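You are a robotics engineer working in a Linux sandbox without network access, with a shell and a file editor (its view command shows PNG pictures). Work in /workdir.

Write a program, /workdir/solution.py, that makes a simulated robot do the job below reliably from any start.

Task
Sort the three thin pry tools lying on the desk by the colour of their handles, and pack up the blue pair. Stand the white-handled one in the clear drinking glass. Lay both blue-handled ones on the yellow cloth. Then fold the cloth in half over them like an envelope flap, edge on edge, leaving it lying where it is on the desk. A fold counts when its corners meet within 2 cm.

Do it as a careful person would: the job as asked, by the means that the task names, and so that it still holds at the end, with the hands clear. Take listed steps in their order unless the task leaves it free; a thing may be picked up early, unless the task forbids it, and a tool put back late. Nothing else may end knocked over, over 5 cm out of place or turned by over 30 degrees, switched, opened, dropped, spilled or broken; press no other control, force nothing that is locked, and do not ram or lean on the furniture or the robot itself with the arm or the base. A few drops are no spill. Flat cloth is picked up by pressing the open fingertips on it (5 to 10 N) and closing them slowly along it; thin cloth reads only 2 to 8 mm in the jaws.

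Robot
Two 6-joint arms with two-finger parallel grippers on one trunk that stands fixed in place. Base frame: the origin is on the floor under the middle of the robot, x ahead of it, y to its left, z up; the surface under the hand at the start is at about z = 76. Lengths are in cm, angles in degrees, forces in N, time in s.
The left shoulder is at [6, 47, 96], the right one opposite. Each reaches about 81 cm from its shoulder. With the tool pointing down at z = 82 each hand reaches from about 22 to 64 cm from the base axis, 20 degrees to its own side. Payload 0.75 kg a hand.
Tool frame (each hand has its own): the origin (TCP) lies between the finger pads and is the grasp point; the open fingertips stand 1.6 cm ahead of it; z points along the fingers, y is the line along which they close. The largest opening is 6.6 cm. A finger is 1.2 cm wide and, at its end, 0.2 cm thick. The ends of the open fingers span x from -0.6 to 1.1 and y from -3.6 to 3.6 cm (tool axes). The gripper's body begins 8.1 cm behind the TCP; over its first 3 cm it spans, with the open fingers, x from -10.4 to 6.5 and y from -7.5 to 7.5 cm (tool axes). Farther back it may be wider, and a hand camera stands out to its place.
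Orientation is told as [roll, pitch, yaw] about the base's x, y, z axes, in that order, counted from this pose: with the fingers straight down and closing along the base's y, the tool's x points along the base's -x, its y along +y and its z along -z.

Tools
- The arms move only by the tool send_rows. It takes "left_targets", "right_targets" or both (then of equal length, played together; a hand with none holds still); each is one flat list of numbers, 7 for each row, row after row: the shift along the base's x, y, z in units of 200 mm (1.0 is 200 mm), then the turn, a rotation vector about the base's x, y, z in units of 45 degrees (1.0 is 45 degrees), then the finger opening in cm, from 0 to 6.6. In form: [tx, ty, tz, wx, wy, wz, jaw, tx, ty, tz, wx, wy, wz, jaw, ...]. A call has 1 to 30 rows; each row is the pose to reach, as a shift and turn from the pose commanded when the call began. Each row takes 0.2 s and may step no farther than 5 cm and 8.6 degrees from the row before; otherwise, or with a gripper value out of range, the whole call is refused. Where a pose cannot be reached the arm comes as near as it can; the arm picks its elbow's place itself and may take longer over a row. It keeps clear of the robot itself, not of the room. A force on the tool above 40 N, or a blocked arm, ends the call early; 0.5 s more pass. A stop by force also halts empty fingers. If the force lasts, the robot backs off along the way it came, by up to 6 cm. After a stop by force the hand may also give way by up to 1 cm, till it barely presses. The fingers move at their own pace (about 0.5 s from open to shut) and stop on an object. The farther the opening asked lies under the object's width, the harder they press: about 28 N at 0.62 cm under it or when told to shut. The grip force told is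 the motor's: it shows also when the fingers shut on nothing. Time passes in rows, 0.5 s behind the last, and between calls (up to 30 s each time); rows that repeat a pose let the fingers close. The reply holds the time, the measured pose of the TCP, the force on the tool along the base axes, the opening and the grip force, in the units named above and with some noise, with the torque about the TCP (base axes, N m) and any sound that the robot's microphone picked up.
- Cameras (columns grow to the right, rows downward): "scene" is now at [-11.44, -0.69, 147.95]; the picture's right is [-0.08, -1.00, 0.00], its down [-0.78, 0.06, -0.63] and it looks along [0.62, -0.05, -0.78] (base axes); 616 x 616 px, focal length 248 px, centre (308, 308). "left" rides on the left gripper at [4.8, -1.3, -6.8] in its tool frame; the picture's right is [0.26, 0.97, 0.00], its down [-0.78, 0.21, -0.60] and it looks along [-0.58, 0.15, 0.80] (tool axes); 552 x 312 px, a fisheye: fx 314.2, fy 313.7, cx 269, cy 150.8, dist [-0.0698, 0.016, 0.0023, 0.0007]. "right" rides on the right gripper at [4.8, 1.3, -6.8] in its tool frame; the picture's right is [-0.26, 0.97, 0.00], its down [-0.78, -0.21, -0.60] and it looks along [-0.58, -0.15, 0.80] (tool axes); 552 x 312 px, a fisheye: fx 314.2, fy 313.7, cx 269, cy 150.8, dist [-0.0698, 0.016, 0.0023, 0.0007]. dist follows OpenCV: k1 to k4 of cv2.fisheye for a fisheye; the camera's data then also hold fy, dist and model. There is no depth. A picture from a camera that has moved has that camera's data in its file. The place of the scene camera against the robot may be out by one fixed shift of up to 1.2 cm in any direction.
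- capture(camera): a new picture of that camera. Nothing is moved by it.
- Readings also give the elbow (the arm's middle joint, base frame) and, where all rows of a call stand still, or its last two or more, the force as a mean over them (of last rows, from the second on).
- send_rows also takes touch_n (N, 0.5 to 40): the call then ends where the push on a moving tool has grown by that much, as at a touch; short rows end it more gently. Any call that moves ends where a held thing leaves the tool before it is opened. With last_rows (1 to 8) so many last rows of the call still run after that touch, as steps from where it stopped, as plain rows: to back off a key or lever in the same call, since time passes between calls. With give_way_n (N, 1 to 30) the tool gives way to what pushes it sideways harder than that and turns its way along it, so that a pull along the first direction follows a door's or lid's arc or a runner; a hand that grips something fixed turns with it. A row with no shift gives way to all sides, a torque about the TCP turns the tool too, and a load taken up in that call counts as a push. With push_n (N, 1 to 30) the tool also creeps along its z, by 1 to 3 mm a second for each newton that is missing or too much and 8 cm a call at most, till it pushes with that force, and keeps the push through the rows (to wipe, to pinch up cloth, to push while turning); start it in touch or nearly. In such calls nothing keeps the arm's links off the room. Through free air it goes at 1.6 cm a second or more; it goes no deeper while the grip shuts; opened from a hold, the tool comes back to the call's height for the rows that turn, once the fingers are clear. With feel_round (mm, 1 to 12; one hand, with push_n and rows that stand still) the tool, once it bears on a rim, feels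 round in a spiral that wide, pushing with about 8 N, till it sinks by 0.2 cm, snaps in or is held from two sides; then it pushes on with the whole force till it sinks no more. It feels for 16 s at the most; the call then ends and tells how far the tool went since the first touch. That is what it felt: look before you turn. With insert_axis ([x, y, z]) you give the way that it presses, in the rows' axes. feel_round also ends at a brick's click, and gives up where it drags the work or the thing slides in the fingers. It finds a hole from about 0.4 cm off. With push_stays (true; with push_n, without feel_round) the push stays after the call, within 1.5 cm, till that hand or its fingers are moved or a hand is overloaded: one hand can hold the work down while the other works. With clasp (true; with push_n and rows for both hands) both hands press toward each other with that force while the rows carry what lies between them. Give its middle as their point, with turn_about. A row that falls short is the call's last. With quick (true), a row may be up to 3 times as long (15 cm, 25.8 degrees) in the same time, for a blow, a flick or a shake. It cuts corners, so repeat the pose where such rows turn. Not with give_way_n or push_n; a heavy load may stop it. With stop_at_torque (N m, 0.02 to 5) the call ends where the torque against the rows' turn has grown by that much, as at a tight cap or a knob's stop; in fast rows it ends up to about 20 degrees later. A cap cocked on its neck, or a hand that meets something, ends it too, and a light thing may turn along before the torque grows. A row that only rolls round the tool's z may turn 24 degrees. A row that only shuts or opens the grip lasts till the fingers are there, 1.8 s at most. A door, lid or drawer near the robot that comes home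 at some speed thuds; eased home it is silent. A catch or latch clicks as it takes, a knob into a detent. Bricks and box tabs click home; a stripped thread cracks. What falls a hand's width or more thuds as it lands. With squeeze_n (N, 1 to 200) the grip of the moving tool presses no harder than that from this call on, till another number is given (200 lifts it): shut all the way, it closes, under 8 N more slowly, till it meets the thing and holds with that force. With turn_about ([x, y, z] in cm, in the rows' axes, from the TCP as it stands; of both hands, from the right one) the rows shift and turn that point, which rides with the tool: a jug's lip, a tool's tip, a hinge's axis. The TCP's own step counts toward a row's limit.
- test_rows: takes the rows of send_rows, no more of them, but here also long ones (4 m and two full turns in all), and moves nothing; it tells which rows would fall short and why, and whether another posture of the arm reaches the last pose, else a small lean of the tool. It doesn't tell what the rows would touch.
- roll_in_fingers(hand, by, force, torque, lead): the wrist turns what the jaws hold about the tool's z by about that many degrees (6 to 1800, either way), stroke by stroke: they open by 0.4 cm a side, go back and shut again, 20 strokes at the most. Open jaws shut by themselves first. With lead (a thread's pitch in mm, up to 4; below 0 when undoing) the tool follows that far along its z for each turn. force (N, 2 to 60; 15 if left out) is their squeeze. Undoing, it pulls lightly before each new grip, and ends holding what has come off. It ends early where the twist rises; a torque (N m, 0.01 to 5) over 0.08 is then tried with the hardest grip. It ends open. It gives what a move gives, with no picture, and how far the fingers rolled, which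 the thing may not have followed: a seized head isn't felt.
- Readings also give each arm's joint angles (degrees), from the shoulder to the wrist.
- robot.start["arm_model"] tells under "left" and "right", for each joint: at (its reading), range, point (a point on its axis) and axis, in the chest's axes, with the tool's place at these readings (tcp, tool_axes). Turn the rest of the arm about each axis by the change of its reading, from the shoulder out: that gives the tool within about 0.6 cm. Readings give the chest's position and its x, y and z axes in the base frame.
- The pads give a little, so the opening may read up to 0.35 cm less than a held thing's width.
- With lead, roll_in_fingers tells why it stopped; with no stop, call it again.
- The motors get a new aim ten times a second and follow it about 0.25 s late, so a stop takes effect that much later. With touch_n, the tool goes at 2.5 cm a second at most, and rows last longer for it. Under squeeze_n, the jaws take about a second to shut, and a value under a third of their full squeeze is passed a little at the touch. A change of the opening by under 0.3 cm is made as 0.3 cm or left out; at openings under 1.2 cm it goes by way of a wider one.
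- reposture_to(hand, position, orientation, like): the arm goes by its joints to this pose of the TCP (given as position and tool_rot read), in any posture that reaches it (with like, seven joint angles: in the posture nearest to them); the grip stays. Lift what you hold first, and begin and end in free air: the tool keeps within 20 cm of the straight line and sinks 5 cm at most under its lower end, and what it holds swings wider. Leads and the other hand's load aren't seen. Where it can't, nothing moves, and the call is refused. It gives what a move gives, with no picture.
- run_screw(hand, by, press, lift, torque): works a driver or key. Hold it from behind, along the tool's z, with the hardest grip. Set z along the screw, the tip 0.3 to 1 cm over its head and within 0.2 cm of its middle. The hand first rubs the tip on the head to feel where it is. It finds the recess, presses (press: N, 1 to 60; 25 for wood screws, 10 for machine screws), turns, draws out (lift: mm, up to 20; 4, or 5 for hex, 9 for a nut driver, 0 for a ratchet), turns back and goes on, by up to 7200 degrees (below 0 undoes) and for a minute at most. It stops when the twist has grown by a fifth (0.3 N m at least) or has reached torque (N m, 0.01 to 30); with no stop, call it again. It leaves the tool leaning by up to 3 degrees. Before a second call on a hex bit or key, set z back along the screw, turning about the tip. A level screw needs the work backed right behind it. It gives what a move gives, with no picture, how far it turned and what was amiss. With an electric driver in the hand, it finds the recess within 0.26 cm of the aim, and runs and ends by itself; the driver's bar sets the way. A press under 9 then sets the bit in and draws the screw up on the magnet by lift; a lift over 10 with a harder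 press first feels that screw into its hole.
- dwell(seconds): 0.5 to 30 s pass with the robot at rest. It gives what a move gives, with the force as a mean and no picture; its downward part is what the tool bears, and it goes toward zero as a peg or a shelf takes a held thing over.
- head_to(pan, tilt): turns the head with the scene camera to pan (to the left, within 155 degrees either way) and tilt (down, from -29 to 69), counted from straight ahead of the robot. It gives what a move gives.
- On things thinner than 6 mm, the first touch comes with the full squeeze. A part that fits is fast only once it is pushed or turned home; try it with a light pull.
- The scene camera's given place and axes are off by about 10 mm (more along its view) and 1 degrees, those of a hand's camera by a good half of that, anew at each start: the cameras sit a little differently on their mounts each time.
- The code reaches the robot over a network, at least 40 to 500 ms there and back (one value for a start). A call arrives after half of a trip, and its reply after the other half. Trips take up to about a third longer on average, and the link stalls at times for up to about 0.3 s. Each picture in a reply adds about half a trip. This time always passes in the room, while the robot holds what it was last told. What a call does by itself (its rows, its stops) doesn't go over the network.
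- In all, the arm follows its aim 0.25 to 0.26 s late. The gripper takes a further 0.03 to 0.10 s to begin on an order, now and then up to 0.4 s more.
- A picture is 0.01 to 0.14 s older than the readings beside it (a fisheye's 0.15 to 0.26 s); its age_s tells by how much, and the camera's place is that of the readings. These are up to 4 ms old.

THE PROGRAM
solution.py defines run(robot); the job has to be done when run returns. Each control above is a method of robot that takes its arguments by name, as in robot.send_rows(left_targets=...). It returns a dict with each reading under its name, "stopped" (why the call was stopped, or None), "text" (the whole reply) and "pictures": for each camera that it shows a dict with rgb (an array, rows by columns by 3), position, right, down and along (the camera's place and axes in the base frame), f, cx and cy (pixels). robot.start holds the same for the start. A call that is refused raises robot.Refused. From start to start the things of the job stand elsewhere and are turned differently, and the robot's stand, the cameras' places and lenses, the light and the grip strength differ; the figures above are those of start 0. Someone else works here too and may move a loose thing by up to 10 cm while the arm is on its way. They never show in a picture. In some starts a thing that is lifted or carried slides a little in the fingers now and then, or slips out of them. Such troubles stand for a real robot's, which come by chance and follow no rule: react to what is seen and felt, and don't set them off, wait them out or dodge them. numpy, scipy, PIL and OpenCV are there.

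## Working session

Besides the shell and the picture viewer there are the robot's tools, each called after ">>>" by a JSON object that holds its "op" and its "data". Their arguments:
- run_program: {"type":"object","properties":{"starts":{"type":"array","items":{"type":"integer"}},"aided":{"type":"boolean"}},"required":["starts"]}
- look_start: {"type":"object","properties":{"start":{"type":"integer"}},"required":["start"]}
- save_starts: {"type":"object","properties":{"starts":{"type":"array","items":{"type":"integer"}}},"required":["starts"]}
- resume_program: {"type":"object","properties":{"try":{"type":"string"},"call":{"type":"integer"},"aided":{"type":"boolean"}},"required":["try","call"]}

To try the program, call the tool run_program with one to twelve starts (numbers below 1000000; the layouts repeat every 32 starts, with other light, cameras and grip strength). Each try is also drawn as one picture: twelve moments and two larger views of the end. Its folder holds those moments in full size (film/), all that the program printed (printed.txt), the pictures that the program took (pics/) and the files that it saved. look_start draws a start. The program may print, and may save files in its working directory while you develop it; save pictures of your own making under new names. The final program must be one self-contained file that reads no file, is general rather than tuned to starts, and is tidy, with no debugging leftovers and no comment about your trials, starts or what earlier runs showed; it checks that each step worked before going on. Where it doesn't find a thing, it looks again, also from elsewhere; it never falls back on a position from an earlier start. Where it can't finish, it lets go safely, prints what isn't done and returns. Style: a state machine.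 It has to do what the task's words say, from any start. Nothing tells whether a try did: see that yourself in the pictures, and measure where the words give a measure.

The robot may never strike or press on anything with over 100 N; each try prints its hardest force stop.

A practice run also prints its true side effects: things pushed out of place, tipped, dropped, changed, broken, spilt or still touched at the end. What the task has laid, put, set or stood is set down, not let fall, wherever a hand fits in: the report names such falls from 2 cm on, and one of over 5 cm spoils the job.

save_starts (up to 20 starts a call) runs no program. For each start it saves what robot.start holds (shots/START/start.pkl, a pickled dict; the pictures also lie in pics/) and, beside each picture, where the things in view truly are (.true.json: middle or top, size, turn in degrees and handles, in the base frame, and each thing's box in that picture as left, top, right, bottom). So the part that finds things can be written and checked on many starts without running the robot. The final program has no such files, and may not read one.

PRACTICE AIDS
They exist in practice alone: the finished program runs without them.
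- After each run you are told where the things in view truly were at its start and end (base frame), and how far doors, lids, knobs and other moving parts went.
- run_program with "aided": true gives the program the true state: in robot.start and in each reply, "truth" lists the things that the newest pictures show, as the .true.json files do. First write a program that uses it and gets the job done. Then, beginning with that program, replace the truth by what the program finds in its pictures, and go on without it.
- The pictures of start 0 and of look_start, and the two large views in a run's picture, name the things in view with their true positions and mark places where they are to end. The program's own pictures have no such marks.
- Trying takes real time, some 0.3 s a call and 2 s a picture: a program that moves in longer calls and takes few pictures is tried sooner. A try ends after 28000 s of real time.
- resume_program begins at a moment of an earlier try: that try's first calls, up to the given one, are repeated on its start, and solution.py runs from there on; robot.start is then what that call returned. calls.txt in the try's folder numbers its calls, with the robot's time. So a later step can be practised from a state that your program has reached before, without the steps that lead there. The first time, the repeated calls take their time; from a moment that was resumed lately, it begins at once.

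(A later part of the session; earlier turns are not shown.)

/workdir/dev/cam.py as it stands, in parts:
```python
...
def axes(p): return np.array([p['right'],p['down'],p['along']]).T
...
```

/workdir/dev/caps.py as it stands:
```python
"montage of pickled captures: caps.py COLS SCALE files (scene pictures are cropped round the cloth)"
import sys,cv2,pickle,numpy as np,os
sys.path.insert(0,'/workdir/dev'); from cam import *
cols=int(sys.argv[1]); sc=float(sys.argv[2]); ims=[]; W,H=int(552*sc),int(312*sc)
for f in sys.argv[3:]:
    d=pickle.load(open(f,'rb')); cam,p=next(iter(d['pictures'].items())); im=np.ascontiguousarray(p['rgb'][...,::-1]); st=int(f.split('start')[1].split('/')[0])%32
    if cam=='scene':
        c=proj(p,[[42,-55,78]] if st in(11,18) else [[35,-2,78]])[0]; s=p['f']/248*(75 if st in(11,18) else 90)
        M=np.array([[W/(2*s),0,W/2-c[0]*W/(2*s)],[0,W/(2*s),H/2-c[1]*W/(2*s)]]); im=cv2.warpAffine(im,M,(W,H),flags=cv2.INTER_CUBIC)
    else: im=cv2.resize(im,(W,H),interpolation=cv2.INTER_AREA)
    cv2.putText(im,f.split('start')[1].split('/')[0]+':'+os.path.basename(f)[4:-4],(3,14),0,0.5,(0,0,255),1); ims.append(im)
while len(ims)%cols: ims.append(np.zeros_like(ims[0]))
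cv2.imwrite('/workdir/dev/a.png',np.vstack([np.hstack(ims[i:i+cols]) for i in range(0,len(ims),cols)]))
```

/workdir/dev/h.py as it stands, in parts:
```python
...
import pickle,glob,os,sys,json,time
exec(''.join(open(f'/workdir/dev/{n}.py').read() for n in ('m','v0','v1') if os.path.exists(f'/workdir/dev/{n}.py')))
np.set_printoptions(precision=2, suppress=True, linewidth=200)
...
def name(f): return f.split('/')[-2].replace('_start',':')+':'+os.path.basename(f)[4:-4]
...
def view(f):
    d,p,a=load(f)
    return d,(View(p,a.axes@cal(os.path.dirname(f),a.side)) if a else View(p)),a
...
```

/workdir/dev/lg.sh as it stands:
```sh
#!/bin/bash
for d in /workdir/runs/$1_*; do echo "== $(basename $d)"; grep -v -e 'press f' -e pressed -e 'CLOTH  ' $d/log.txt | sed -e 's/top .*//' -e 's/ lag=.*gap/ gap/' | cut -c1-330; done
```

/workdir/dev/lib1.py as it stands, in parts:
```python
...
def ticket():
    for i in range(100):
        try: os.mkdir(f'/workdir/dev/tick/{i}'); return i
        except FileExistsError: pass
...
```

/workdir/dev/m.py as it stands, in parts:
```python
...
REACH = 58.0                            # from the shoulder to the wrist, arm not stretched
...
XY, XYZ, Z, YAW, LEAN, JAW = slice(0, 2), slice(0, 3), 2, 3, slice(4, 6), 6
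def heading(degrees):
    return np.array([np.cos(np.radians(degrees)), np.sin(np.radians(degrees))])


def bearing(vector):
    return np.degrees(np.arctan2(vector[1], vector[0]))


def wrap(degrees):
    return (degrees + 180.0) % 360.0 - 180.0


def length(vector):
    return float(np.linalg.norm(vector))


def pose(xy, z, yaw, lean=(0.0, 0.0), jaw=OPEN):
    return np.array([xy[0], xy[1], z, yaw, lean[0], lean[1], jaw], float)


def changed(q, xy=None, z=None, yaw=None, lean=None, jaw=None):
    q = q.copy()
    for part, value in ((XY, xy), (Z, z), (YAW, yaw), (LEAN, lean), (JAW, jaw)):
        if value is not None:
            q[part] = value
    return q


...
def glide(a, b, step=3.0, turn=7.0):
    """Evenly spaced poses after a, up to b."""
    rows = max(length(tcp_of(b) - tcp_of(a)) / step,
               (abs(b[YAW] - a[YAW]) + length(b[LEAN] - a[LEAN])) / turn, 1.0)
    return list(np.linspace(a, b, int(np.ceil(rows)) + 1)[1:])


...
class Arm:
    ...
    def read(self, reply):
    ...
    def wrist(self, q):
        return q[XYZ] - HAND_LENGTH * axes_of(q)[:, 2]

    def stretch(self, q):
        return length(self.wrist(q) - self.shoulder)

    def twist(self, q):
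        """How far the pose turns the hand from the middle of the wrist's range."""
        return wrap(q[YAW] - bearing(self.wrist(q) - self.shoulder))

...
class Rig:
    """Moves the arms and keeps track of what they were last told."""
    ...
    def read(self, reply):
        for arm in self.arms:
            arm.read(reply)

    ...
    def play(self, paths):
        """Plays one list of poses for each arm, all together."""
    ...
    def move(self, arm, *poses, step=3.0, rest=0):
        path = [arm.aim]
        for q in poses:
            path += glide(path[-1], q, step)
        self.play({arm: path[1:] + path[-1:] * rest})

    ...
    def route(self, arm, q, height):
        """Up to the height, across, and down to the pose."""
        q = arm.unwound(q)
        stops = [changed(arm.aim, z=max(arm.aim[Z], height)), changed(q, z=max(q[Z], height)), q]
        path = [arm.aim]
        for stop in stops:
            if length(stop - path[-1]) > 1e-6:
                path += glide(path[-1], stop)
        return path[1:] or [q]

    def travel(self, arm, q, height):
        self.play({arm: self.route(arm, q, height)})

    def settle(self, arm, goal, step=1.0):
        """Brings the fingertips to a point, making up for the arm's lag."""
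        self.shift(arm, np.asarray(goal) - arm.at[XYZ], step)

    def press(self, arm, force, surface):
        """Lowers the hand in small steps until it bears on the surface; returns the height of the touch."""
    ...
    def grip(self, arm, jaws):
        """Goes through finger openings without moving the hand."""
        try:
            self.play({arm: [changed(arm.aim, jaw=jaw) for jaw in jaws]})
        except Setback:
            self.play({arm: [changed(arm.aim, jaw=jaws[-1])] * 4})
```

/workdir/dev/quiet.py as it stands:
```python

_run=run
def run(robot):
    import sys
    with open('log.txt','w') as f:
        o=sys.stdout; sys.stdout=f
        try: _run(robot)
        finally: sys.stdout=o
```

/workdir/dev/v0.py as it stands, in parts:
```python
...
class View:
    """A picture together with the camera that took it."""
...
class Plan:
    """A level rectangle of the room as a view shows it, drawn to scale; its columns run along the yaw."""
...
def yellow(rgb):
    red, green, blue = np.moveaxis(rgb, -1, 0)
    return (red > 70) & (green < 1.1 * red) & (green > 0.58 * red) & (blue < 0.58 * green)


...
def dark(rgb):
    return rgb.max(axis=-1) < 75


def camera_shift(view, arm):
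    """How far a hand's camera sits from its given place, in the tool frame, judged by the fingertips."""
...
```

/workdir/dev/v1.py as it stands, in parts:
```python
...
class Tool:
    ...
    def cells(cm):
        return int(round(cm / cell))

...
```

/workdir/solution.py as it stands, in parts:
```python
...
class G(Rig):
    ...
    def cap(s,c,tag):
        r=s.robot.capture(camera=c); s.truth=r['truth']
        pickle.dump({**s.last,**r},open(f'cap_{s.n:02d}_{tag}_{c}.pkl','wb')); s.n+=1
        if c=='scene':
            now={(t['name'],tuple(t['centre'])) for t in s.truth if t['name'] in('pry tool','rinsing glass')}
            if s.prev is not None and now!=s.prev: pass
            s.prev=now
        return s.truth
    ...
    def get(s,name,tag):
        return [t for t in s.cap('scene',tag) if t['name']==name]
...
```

View /workdir/dev/a.png

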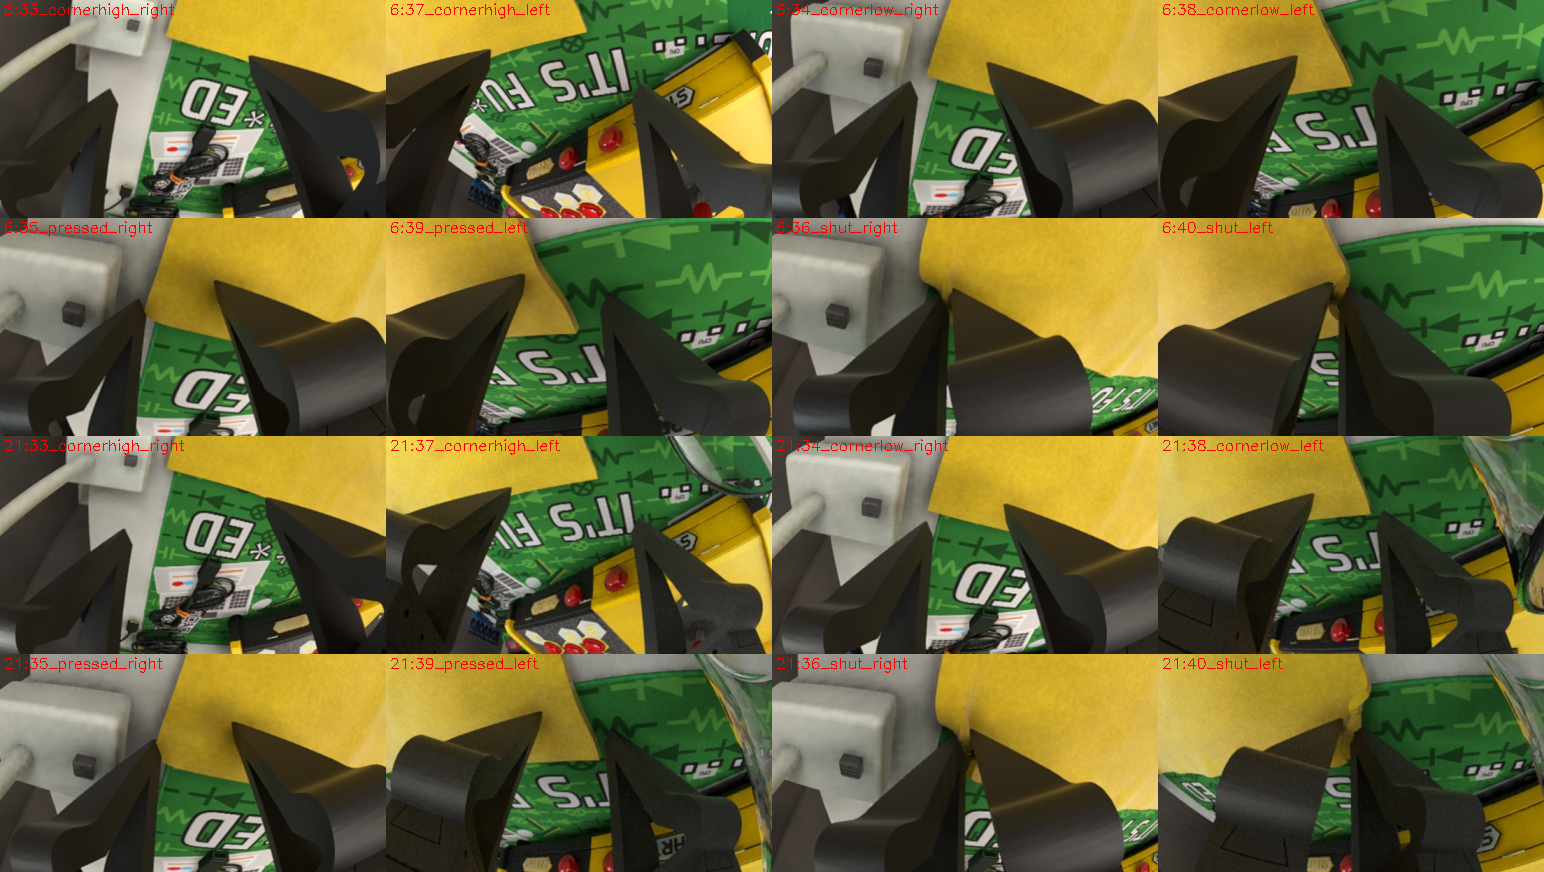

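```bash
cd /workdir; grep -h -e CLOTH -e 'there ' -e 'shut ' runs/021_start6/log.txt runs/021_start21/log.txt | cut -c1-200 | grep -v -e 'J=.*xxx' | sed -e 's/ lag=.*gap/ gap/' -e 's/ J=.*//' ; python3 dev/caps.py 3 0.9 runs/021_start6/cap_{41,42,43,49,50,51,52,53,54}*.pkl
```

```text
shut     t=23 l at=[26.35 24.44 76.02  0.2   0.6  -0.2 ] gap=0.55
shut     t=63 l at=[27.92 19.29 76.    0.2   0.6  -0.1 ] gap=0.55
shut     t=98 l at=[27.92 14.3  76.04  0.1   0.8  -0.3 ] gap=0.55
CLOTH before [[24.0, 9.8, 76.3], [23.4, -21.8, 76.4], [55.7, -23.6, 76.5], [56.1, 8.8, 76.7]] ERR [32.12 -0.15] [32.34 -0.95] 32.1 32.4
shut     t=134 r at=[ 54.47 -21.03  76.64  30.3    4.67   4.69] gap=0.35
shut     t=156 l at=[ 54.51   6.07  76.64 -30.5   13.18  -9.35] gap=0.46
CLOTH pinched [[25.2, 10.1, 76.3], [24.3, -22.3, 76.4], [54.7, -21.6, 76.3], [56.0, 6.8, 77.0]] ERR [30.88 -2.49] [30.37  1.5 ] 31.0 30.4
CLOTH peak [[24.9, 10.0, 76.3], [24.2, -22.3, 76.4], [41.2, -20.7, 89.6], [42.0, 5.6, 89.5]] ERR [17.21 -3.95] [16.95  2.05] 22.0 21.6
CLOTH near [[24.9, 10.0, 76.3], [24.2, -22.3, 76.4], [30.7, -20.1, 82.3], [31.0, 5.9, 82.3]] ERR [ 6.21 -3.94] [6.44 2.37] 9.5 9.0
   changed there [('pry tool', (48.3, 27.2, 82.6))]
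CLOTH there [[24.6, 9.9, 76.3], [24.1, -22.3, 76.4], [28.1, -20.2, 79.2], [28.1, 5.9, 79.4]] ERR [ 3.6  -3.91] [3.94 2.2 ] 6.2 5.3
there    t=168 r at=[ 27.23 -19.19  79.68 114.11   8.58   0.65] gap=0.3
there    t=168 l at=[  28.49    6.86   78.95 -114.42    8.89   -0.73] gap=0.23
CLOTH there [[24.4, 9.9, 76.3], [24.1, -22.3, 76.4], [27.9, -20.2, 79.1], [27.6, 6.0, 79.2]] ERR [ 3.3  -3.81] [3.74 2.2 ] 5.8 5.1
there    t=170 r at=[ 27.1  -19.29  79.58 114.3    8.48   0.64] gap=0.3
there    t=170 l at=[  28.07    6.89   78.74 -114.84    8.91   -0.48] gap=0.23
CLOTH end [[24.2, 9.7, 76.3], [24.2, -22.3, 76.4], [29.2, -23.7, 78.8], [29.6, 6.5, 79.7]] ERR [ 5.48 -3.06] [ 5.04 -1.27] 7.1 5.7
shut     t=24 l at=[26.41 24.61 76.01 -0.3   0.7   0.5 ] gap=0.55
shut     t=69 l at=[27.89 19.82 75.97  0.2   0.3   0.4 ] gap=0.55
shut     t=105 l at=[27.74 15.24 75.97  0.8  -0.22  1.4 ] gap=0.55
CLOTH before [[24.1, 10.3, 76.3], [23.3, -21.6, 76.4], [55.5, -23.6, 76.5], [56.2, 8.7, 76.7]] ERR [32.13 -0.7 ] [32.24 -1.1 ] 32.1 32.3
shut     t=144 r at=[ 54.32 -21.51  76.57  29.74   4.12   3.27] gap=0.38
shut     t=168 l at=[ 54.8    5.82  76.47 -30.12  13.89  -9.74] gap=0.61
CLOTH pinched [[25.2, 10.3, 76.3], [24.1, -22.1, 76.4], [54.7, -22.0, 76.3], [55.7, 5.6, 77.5]] ERR [30.62 -3.85] [30.59  0.95] 30.9 30.6
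CLOTH peak [[25.0, 10.3, 76.3], [24.1, -22.1, 76.4], [41.2, -20.5, 88.9], [42.6, 5.2, 89.6]] ERR [17.74 -4.61] [17.05  2.08] 22.6 21.2
CLOTH near [[24.9, 10.3, 76.3], [24.1, -22.1, 76.4], [30.8, -19.1, 82.0], [31.5, 5.6, 82.4]] ERR [ 6.73 -4.51] [6.61 3.19] 10.1 9.2
   changed there []
CLOTH there [[24.6, 10.2, 76.3], [24.0, -22.1, 76.4], [27.6, -18.8, 78.6], [28.2, 5.7, 79.7]] ERR [ 3.72 -4.4 ] [3.51 3.4 ] 6.7 5.4
there    t=181 r at=[ 27.12 -19.    79.16 114.19   9.4    0.04] gap=0.35
there    t=181 l at=[  28.39    7.14   78.93 -114.25    8.86   -0.03] gap=0.32
CLOTH there [[24.4, 10.1, 76.3], [24.0, -22.1, 76.4], [27.4, -19.0, 78.5], [27.9, 5.6, 79.6]] ERR [ 3.62 -4.4 ] [3.31 3.19] 6.6 5.1
there    t=183 r at=[ 26.92 -19.22  78.98 114.3    9.24  -0.34] gap=0.35
there    t=183 l at=[  28.15    7.13   78.82 -114.56    8.81    0.06] gap=0.32
CLOTH end [[24.4, 10.0, 76.3], [24.0, -22.1, 76.5], [28.5, -22.4, 78.5], [29.3, 8.1, 79.5]] ERR [ 4.95 -1.76] [ 4.51 -0.17] 6.2 4.9
```

View /workdir/dev/a.png

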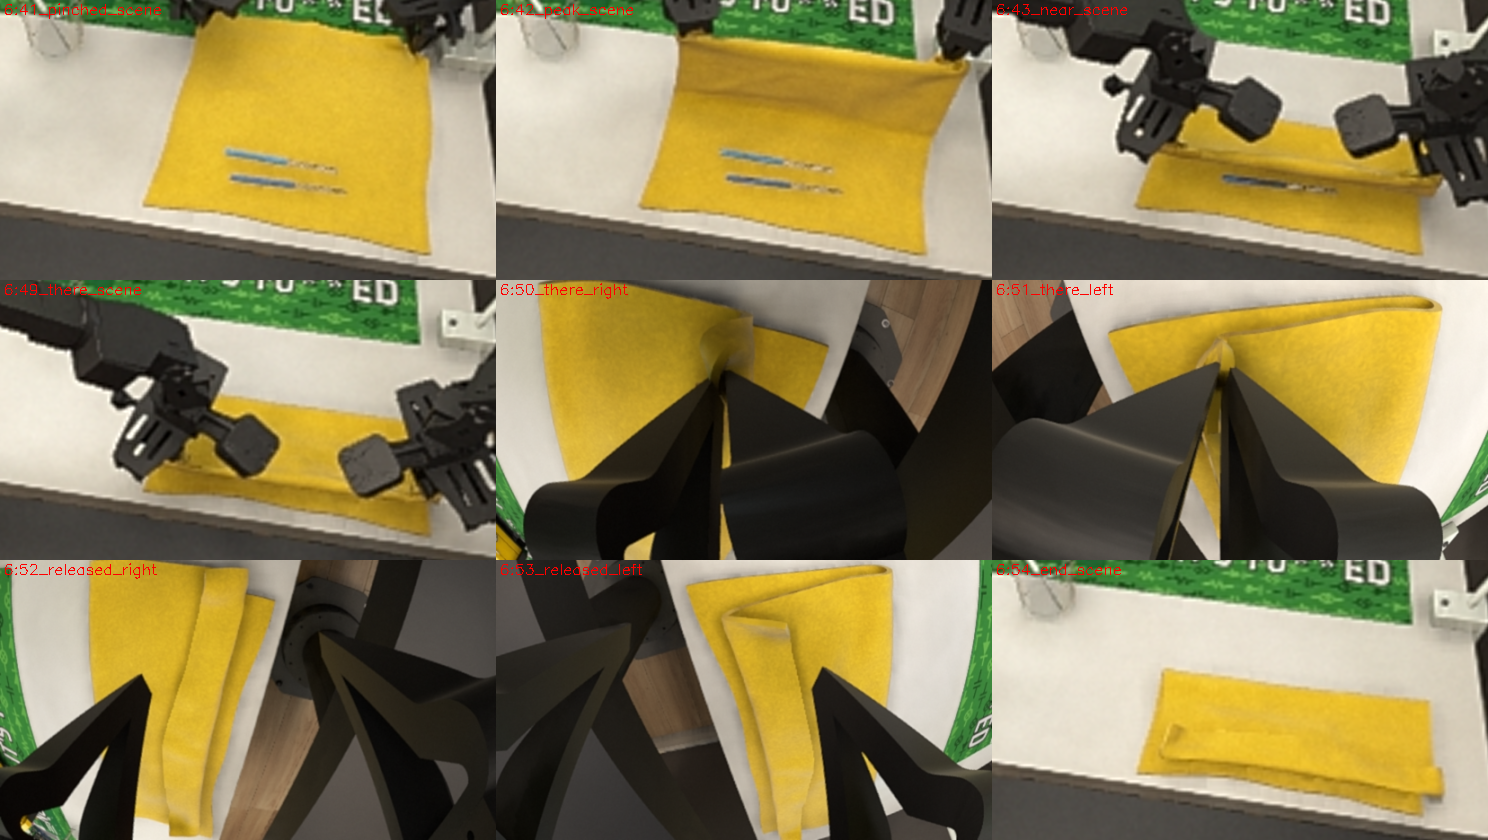

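```bash
cd /workdir
cat > dev/v2.py <<'E'


def find_cloth(view, desk):
    """The corners of the largest solid yellow patch on the desk, counterclockwise, or None."""
    plan = Plan(view, (40.0, 0.0), (60.0, 110.0), desk + CLOTH_THICKNESS, 0.25)
    patch = ndimage.binary_fill_holes(yellow(plan.rgb) & plan.seen)
    disc = cv2.getStructuringElement(cv2.MORPH_ELLIPSE, (plan.cells(2.5) | 1,) * 2)
    parts, count = ndimage.label(cv2.morphologyEx(patch.astype(np.uint8), cv2.MORPH_OPEN, disc))
    best = (None, 0.0)
    for label in range(1, count + 1):
        points = plan.xy[parts == label].astype(np.float32)
        box = cv2.minAreaRect(points)
        area = len(points) * plan.cell ** 2
        solid = area / max(np.prod(box[1]), 1.0)
        if area > 250.0 and solid > 0.75 and max(box[1]) < 45.0 and area * solid ** 4 > best[1]:
            best = (cv2.boxPoints(box).astype(float), area * solid ** 4)
    return best[0]


def cloth_corner(view, near, outward, z, half=5.0):
    """The tip of the cloth that points outward (a bearing), or None where it is hidden."""
    plan = Plan(view, near, half, z, 0.05, outward)
    cloth = ndimage.binary_opening(yellow(plan.rgb) & plan.seen, iterations=2)
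    parts, count = ndimage.label(cloth)
    inner = np.bincount(parts[:, plan.along < 0.0].ravel(), minlength=count + 1)[1:]
    if not count or inner.max() * plan.cell ** 2 < 2.0:
        return None
    rows, columns = np.nonzero(parts == 1 + np.argmax(inner))
    tip = columns >= columns.max() - 2
    point = plan.xy[rows[tip], columns[tip]].mean(axis=0) + 0.15 * heading(outward)
    around = Plan(view, point, 0.4, z, 0.05, outward)
    behind = Plan(view, point - 1.2 * heading(outward), 0.35, z, 0.05, outward)
    if (columns.max() > len(plan.along) - 4 or not around.seen.all() or finger(around.rgb).mean() > 0.1
            or yellow(behind.rgb).mean() < 0.7):
        return None
    return point


def finger(rgb):
    return dark(rgb) & (rgb[..., 1] < 1.25 * rgb[..., 0] + 8.0)
E
sed -i "s/for n in ('m','v0','v1')/for n in ('m','v0','v1','v2')/" dev/h.py
cat > dev/t6.py <<'E'
exec(open('/workdir/dev/h.py').read())
for f in sorted(sum((glob.glob('runs/021_*/cap_*%s*'%k) for k in ('cornerhigh','cornerlow','pressed','near_[lr]','there_[lr]')),[])):
    d,v,a=view(f)
    T=[t for t in d['truth'] if 'cloth' in t['name']]
    if not T: continue
    c=np.array(T[0]['own_corners'])[:,:2]; far='corner' in f or 'pressed' in f
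    i={('right',1):2,('left',1):3,('right',0):1,('left',0):0}[a.side,int(far)]
    p=cloth_corner(v,c[i]+[0.7,-0.5],[135,-135,-45,45][i],76.4)
    print(name(f),None if p is None else p-c[i])
for f in sorted(glob.glob('runs/02[12]_*/cap_00*')):
    d,v,a=view(f); c=np.array([t for t in d['truth'] if 'cloth' in t['name']][0]['own_corners'])[:,:2]; t0=time.time(); q=find_cloth(v,76)
    print(name(f),None if q is None else np.array([min(q,key=lambda p:length(p-k))-k for k in c]).round(1).tolist(),round(time.time()-t0,2))
E
python3 dev/t6.py
```

```text
021:21:33_cornerhigh_right [0.95 0.89]
021:21:34_cornerlow_right [0.96 0.7 ]
021:21:35_pressed_right None
021:21:37_cornerhigh_left [0.81 0.14]
021:21:38_cornerlow_left [ 0.89 -0.07]
021:21:39_pressed_left None
021:21:44_near_right [-0.41  0.69]
021:21:45_near_left [0.26 0.01]
021:21:47_there_right [-0.45  0.54]
021:21:48_there_left [0.18 0.02]
021:21:50_there_right [-0.44  0.52]
021:21:51_there_left [0.19 0.08]
021:6:33_cornerhigh_right [1.02 0.77]
021:6:34_cornerlow_right [0.74 0.34]
021:6:35_pressed_right None
021:6:37_cornerhigh_left [ 0.89 -0.5 ]
021:6:38_cornerlow_left [ 0.99 -0.74]
021:6:39_pressed_left [ 1.47 -0.94]
021:6:44_near_right [-0.04  1.95]
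021:6:45_near_left [-0.07 -0.93]
021:6:47_there_right [-0.3   1.79]
021:6:48_there_left [-0.31 -0.9 ]
021:6:50_there_right [-0.3   1.79]
021:6:51_there_left [-0.34 -0.99]
021:21:00_parked_scene [[-0.1, 0.3], [0.2, -0.5], [1.9, 0.3], [1.7, 1.3]] 0.08
021:6:00_parked_scene [[-0.1, -1.2], [0.2, -2.1], [1.4, -1.2], [1.2, -0.3]] 0.06
022:11:00_parked_scene [[0.1, -0.6], [-0.3, 1.2], [-0.0, -0.7], [0.5, -2.6]] 0.05
022:13:00_parked_scene [[0.7, 1.3], [1.0, 0.7], [2.7, 1.5], [2.5, 2.2]] 0.05
022:15:00_parked_scene [[1.2, -2.4], [0.9, -3.0], [2.4, -2.8], [2.8, -2.1]] 0.05
022:19:00_parked_scene [[-1.3, -1.4], [-1.3, -0.9], [-1.2, -0.4], [-1.1, -0.8]] 0.08
022:2:00_parked_scene [[-1.5, 0.6], [-1.5, 1.1], [-1.7, 1.6], [-1.6, 1.2]] 0.08
022:25:00_parked_scene [[0.5, -0.6], [0.2, -1.0], [1.7, -0.8], [2.0, -0.2]] 0.06
022:28:00_parked_scene [[-0.3, -1.7], [0.3, -1.0], [0.3, 0.1], [-0.1, -0.4]] 0.05
022:4:00_parked_scene [[0.4, 2.0], [0.8, 1.7], [2.4, 2.5], [2.2, 2.9]] 0.05
022:7:00_parked_scene [[0.5, 0.1], [0.2, -0.0], [1.2, 0.2], [1.6, 0.4]] 0.05
```

```bash
cd /workdir; python3 - <<'E'
s=open('dev/m.py').read()
s=s.replace('''    def twist(self, q):''','''    def drawn_in(self, q):
        """The pose, moved toward the shoulder as far as it takes to be in reach."""
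        offset = self.wrist(q) - self.shoulder
        room = np.sqrt(max(REACH ** 2 - offset[Z] ** 2, 0.0))
        return changed(q, xy=q[XY] - max(length(offset[XY]) - room, 0.0) * heading(bearing(offset)))

    def twist(self, q):''')
s=s.replace('''        stops = [changed(arm.aim, z=max(arm.aim[Z], height)), changed(q, z=max(q[Z], height)), q]
        path = [arm.aim]
        for stop in stops:
''','''        above = [arm.drawn_in(changed(end, z=height)) if end[Z] < height else end for end in (arm.aim, q)]
        path = [arm.aim]
        for stop in (*above, q):
''')
open('dev/m.py','w').write(s)
E
cat > dev/f0.py <<'E'

import pickle, os
np.set_printoptions(precision=1, suppress=True, linewidth=200)
def ticket():
    for i in range(100):
        try: os.mkdir(f'/workdir/dev/tick/{i}'); return i
        except FileExistsError: pass
class G(Rig):
    n=0
    def read(s,r):
        s.last=r; Rig.read(s,r)
    def cap(s,c,tag):
        r=s.robot.capture(camera=c); s.truth=r['truth']
        pickle.dump({**s.last,**r},open(f'cap_{s.n:02d}_{tag}_{c}.pkl','wb')); s.n+=1
        return r['pictures'][c]
    def see(s,a,tag): return View(s.cap(a.side,tag),a.axes@a.cal)
    def cloth(s,tag):
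        s.cap('scene',tag); return np.array([t for t in s.truth if 'cloth' in t['name']][0]['own_corners'])
def arc(arm,q1,H,bow=0,n=40,early=1.0):
    q0=arm.at.copy(); P=[]; d=(q1-q0)[XY]; side=np.array([d[1],-d[0]])/length(d)
    for k in range(1,n+1):
        u=k/n; v=1-abs(2*u-1)**1.5; q=q0+(q1-q0)*u; q[Z]+=H*v; q[XY]+=side*bow*v
        q[YAW]=q0[YAW]+(q1-q0)[YAW]*min(1,u/early); P.append(q)
    return P
def calibrate(g,a,xy,yaw,lean):
    g.travel(a,pose(xy,79.5,yaw,lean),93); g.move(a,a.aim,rest=1)
    s=camera_shift(View(g.cap(a.side,'cal')),a); a.cal=np.zeros(3) if s is None else s
    if s is None: print('NOCAL',a.side)
def pinch(g,a,corner,diag,close,jaw,inset,force=7,cal=True):
    "diag: outward bearing of the corner; close: bearing from inner to outer finger"
    yaw=min((close+90,close-90),key=lambda y:abs(wrap(y-bearing(corner-a.shoulder[XY]))))
    def at(c): return c-inset*1.414*heading(diag)-jaw/2*heading(close)
    t=next(t for t in range(5,40) if a.stretch(pose(at(corner),76.3,yaw,t*heading(yaw)))<57.5); lean=t*heading(yaw)
    if cal: calibrate(g,a,corner-7*heading(diag)+[0,-2*np.sign(heading(diag)[1])],yaw,lean)
    g.travel(a,pose(at(corner),79,yaw,lean,jaw+1),79.5 if cal else 90); g.move(a,a.aim,rest=1)
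    for i in range(2):
        c=cloth_corner(g.see(a,'corner'),corner,diag,76.45)
        if c is None: print('NOCORNER',a.side)
        else: corner=c
        g.move(a,changed(a.aim,jaw=jaw)); g.settle(a,np.r_[at(corner),77.8-0.4*i],0.5)
    g.press(a,force,76.4); off=a.at[XY]-at(corner); g.cap(a.side,'pressed')
    g.grip(a,list(np.arange(jaw-0.4,1.19,-0.4))+[0,0,0,0])
    return off
E
cat > dev/f1.py <<'E'
D=dict(gam=45,out=45,jaw=3.5,inset=0.3,sweep=0,H=13,lean=10,z=78.3,ox=3.0,oy=3.0,early=1.0,zs=78.0)
PAR=[dict(),dict(sweep=5),dict(out=90),dict(out=90,sweep=5),dict(gam=60,out=25,sweep=5),dict(gam=60,out=60,sweep=5),
     dict(gam=60,out=100),dict(out=135),dict(gam=30,out=60,sweep=5),dict(jaw=2.5,out=60,sweep=5),dict(out=-45,sweep=5),dict(out=60,inset=-0.4,sweep=5)]
E
cat > dev/f2.py <<'E'
def run(robot):
    k=ticket(); p={**D,**PAR[k%len(PAR)]}; print(k,PAR[k%len(PAR)])
    g=G(robot); g.last=robot.start; L,R=g.arms
    def park(): g.play({h:g.route(h,pose(h.shoulder[XY]+30*heading(-30*np.sign(h.shoulder[1])),103,0),100) for h in g.arms})
    park(); c=g.cloth('before')[:,:2]; S={R:1,L:-1}; top={R:2,L:3}; low={R:1,L:0}
    offs=[pinch(g,h,c[top[h]],-45*S[h],-p['gam']*S[h],p['jaw'],p['inset']) for h in (L,R)]
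    c=g.cloth('pinched'); print('pinch off',*offs,'gap',L.gap,R.gap,'z',c[3,2],c[2,2],end=' ')
    def end(h,corner): return pose(corner[:2]+[p['ox'],p['oy']*S[h]],p['z'],h.aim[YAW]+S[h]*(p['out']+p['gam']) if h.aim[XY][0]>45 else h.aim[YAW],(p['lean'],0),0)
    E={h:end(h,c[low[h]]) for h in S}; P={h:arc(h,E[h],p['H'],early=p['early']) for h in S}
    g.play({h:P[h][:20] for h in S}); g.cloth('peak'); g.play({h:P[h][20:37]+P[h][36:37] for h in S}); c=g.cloth('near'); lows={}
    for it in range(2):
        for h in S:
            q=cloth_corner(g.see(h,'near'),c[low[h],:2],-135*S[h],76.4)
            if q is None: print('NOLOW',h.side,it,end=' ')
            lows[h]=q if q is not None else lows.get(h,c[low[h],:2])
        g.play({h:glide(h.aim,changed(E[h],xy=lows[h]+[p['ox'],p['oy']*S[h]]+(h.aim-h.at)[XY],z=p['z']+np.clip((h.aim-h.at)[Z],-1.2,1.2)*it),0.7)+[] for h in S}); g.play({h:[h.aim] for h in S})
    c=g.cloth('there'); print('rel',*[np.r_[h.at[XY]-lows[h],h.at[Z]] for h in (L,R)],'held',c[3]-c[0],c[2]-c[1])
    if p['sweep']:
        P={}
        for h in S:
            d=heading(bearing([-1,-S[h]*p.get('sy',1)])); z=p['zs']+(h.aim-h.at)[Z]
            a=changed(h.aim,xy=h.aim[XY]+1.2*d,jaw=3,z=z); b=changed(a,xy=h.aim[XY]+p['sweep']*d)
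            P[h]=list(np.linspace(h.aim,a,6)[1:])+list(np.linspace(a,b,8)[1:])
        g.play(P); print('swept',*[np.r_[h.at[XY]-lows[h],h.at[Z]] for h in (L,R)],end=' '); g.cloth('swept')
        g.play({h:glide(h.aim,changed(h.aim,z=h.aim[Z]+8),1.5) for h in S})
    else:
        g.play({h:list(np.linspace(h.aim,changed(h.aim,jaw=3),6)[1:]) for h in S})
        g.play({h:glide(h.aim,changed(h.aim,xy=h.aim[XY]-[2,0],z=h.aim[Z]+8),1.5) for h in S})
    park(); c=g.cloth('end'); print('END',c[3]-c[0],c[2]-c[1],round(length(c[3]-c[0]),1),round(length(c[2]-c[1]),1),'low',c[0,:2],c[1,:2])
E
cat > dev/mk2.sh <<'E'
#!/bin/bash
cd /workdir; rm -rf dev/tick; mkdir -m 777 dev/tick; cd dev; cat m.py v0.py v1.py v2.py $(for n in "$@"; do echo $n.py; done) quiet.py > ../solution.py; python3 -m py_compile ../solution.py
E
cat > dev/lg.sh <<'E'
#!/bin/bash
for d in /workdir/runs/$1_*; do echo "$(basename $d | cut -c10-): $(cat $d/log.txt | tr '\n' ' ' | tr -s ' ') $(tail -n 2 $d/printed.txt | cut -c1-200)"; done | sort -k2 -n
E
chmod +x dev/mk2.sh; dev/mk2.sh f0 f1 f2
```

```text
(no output)
```

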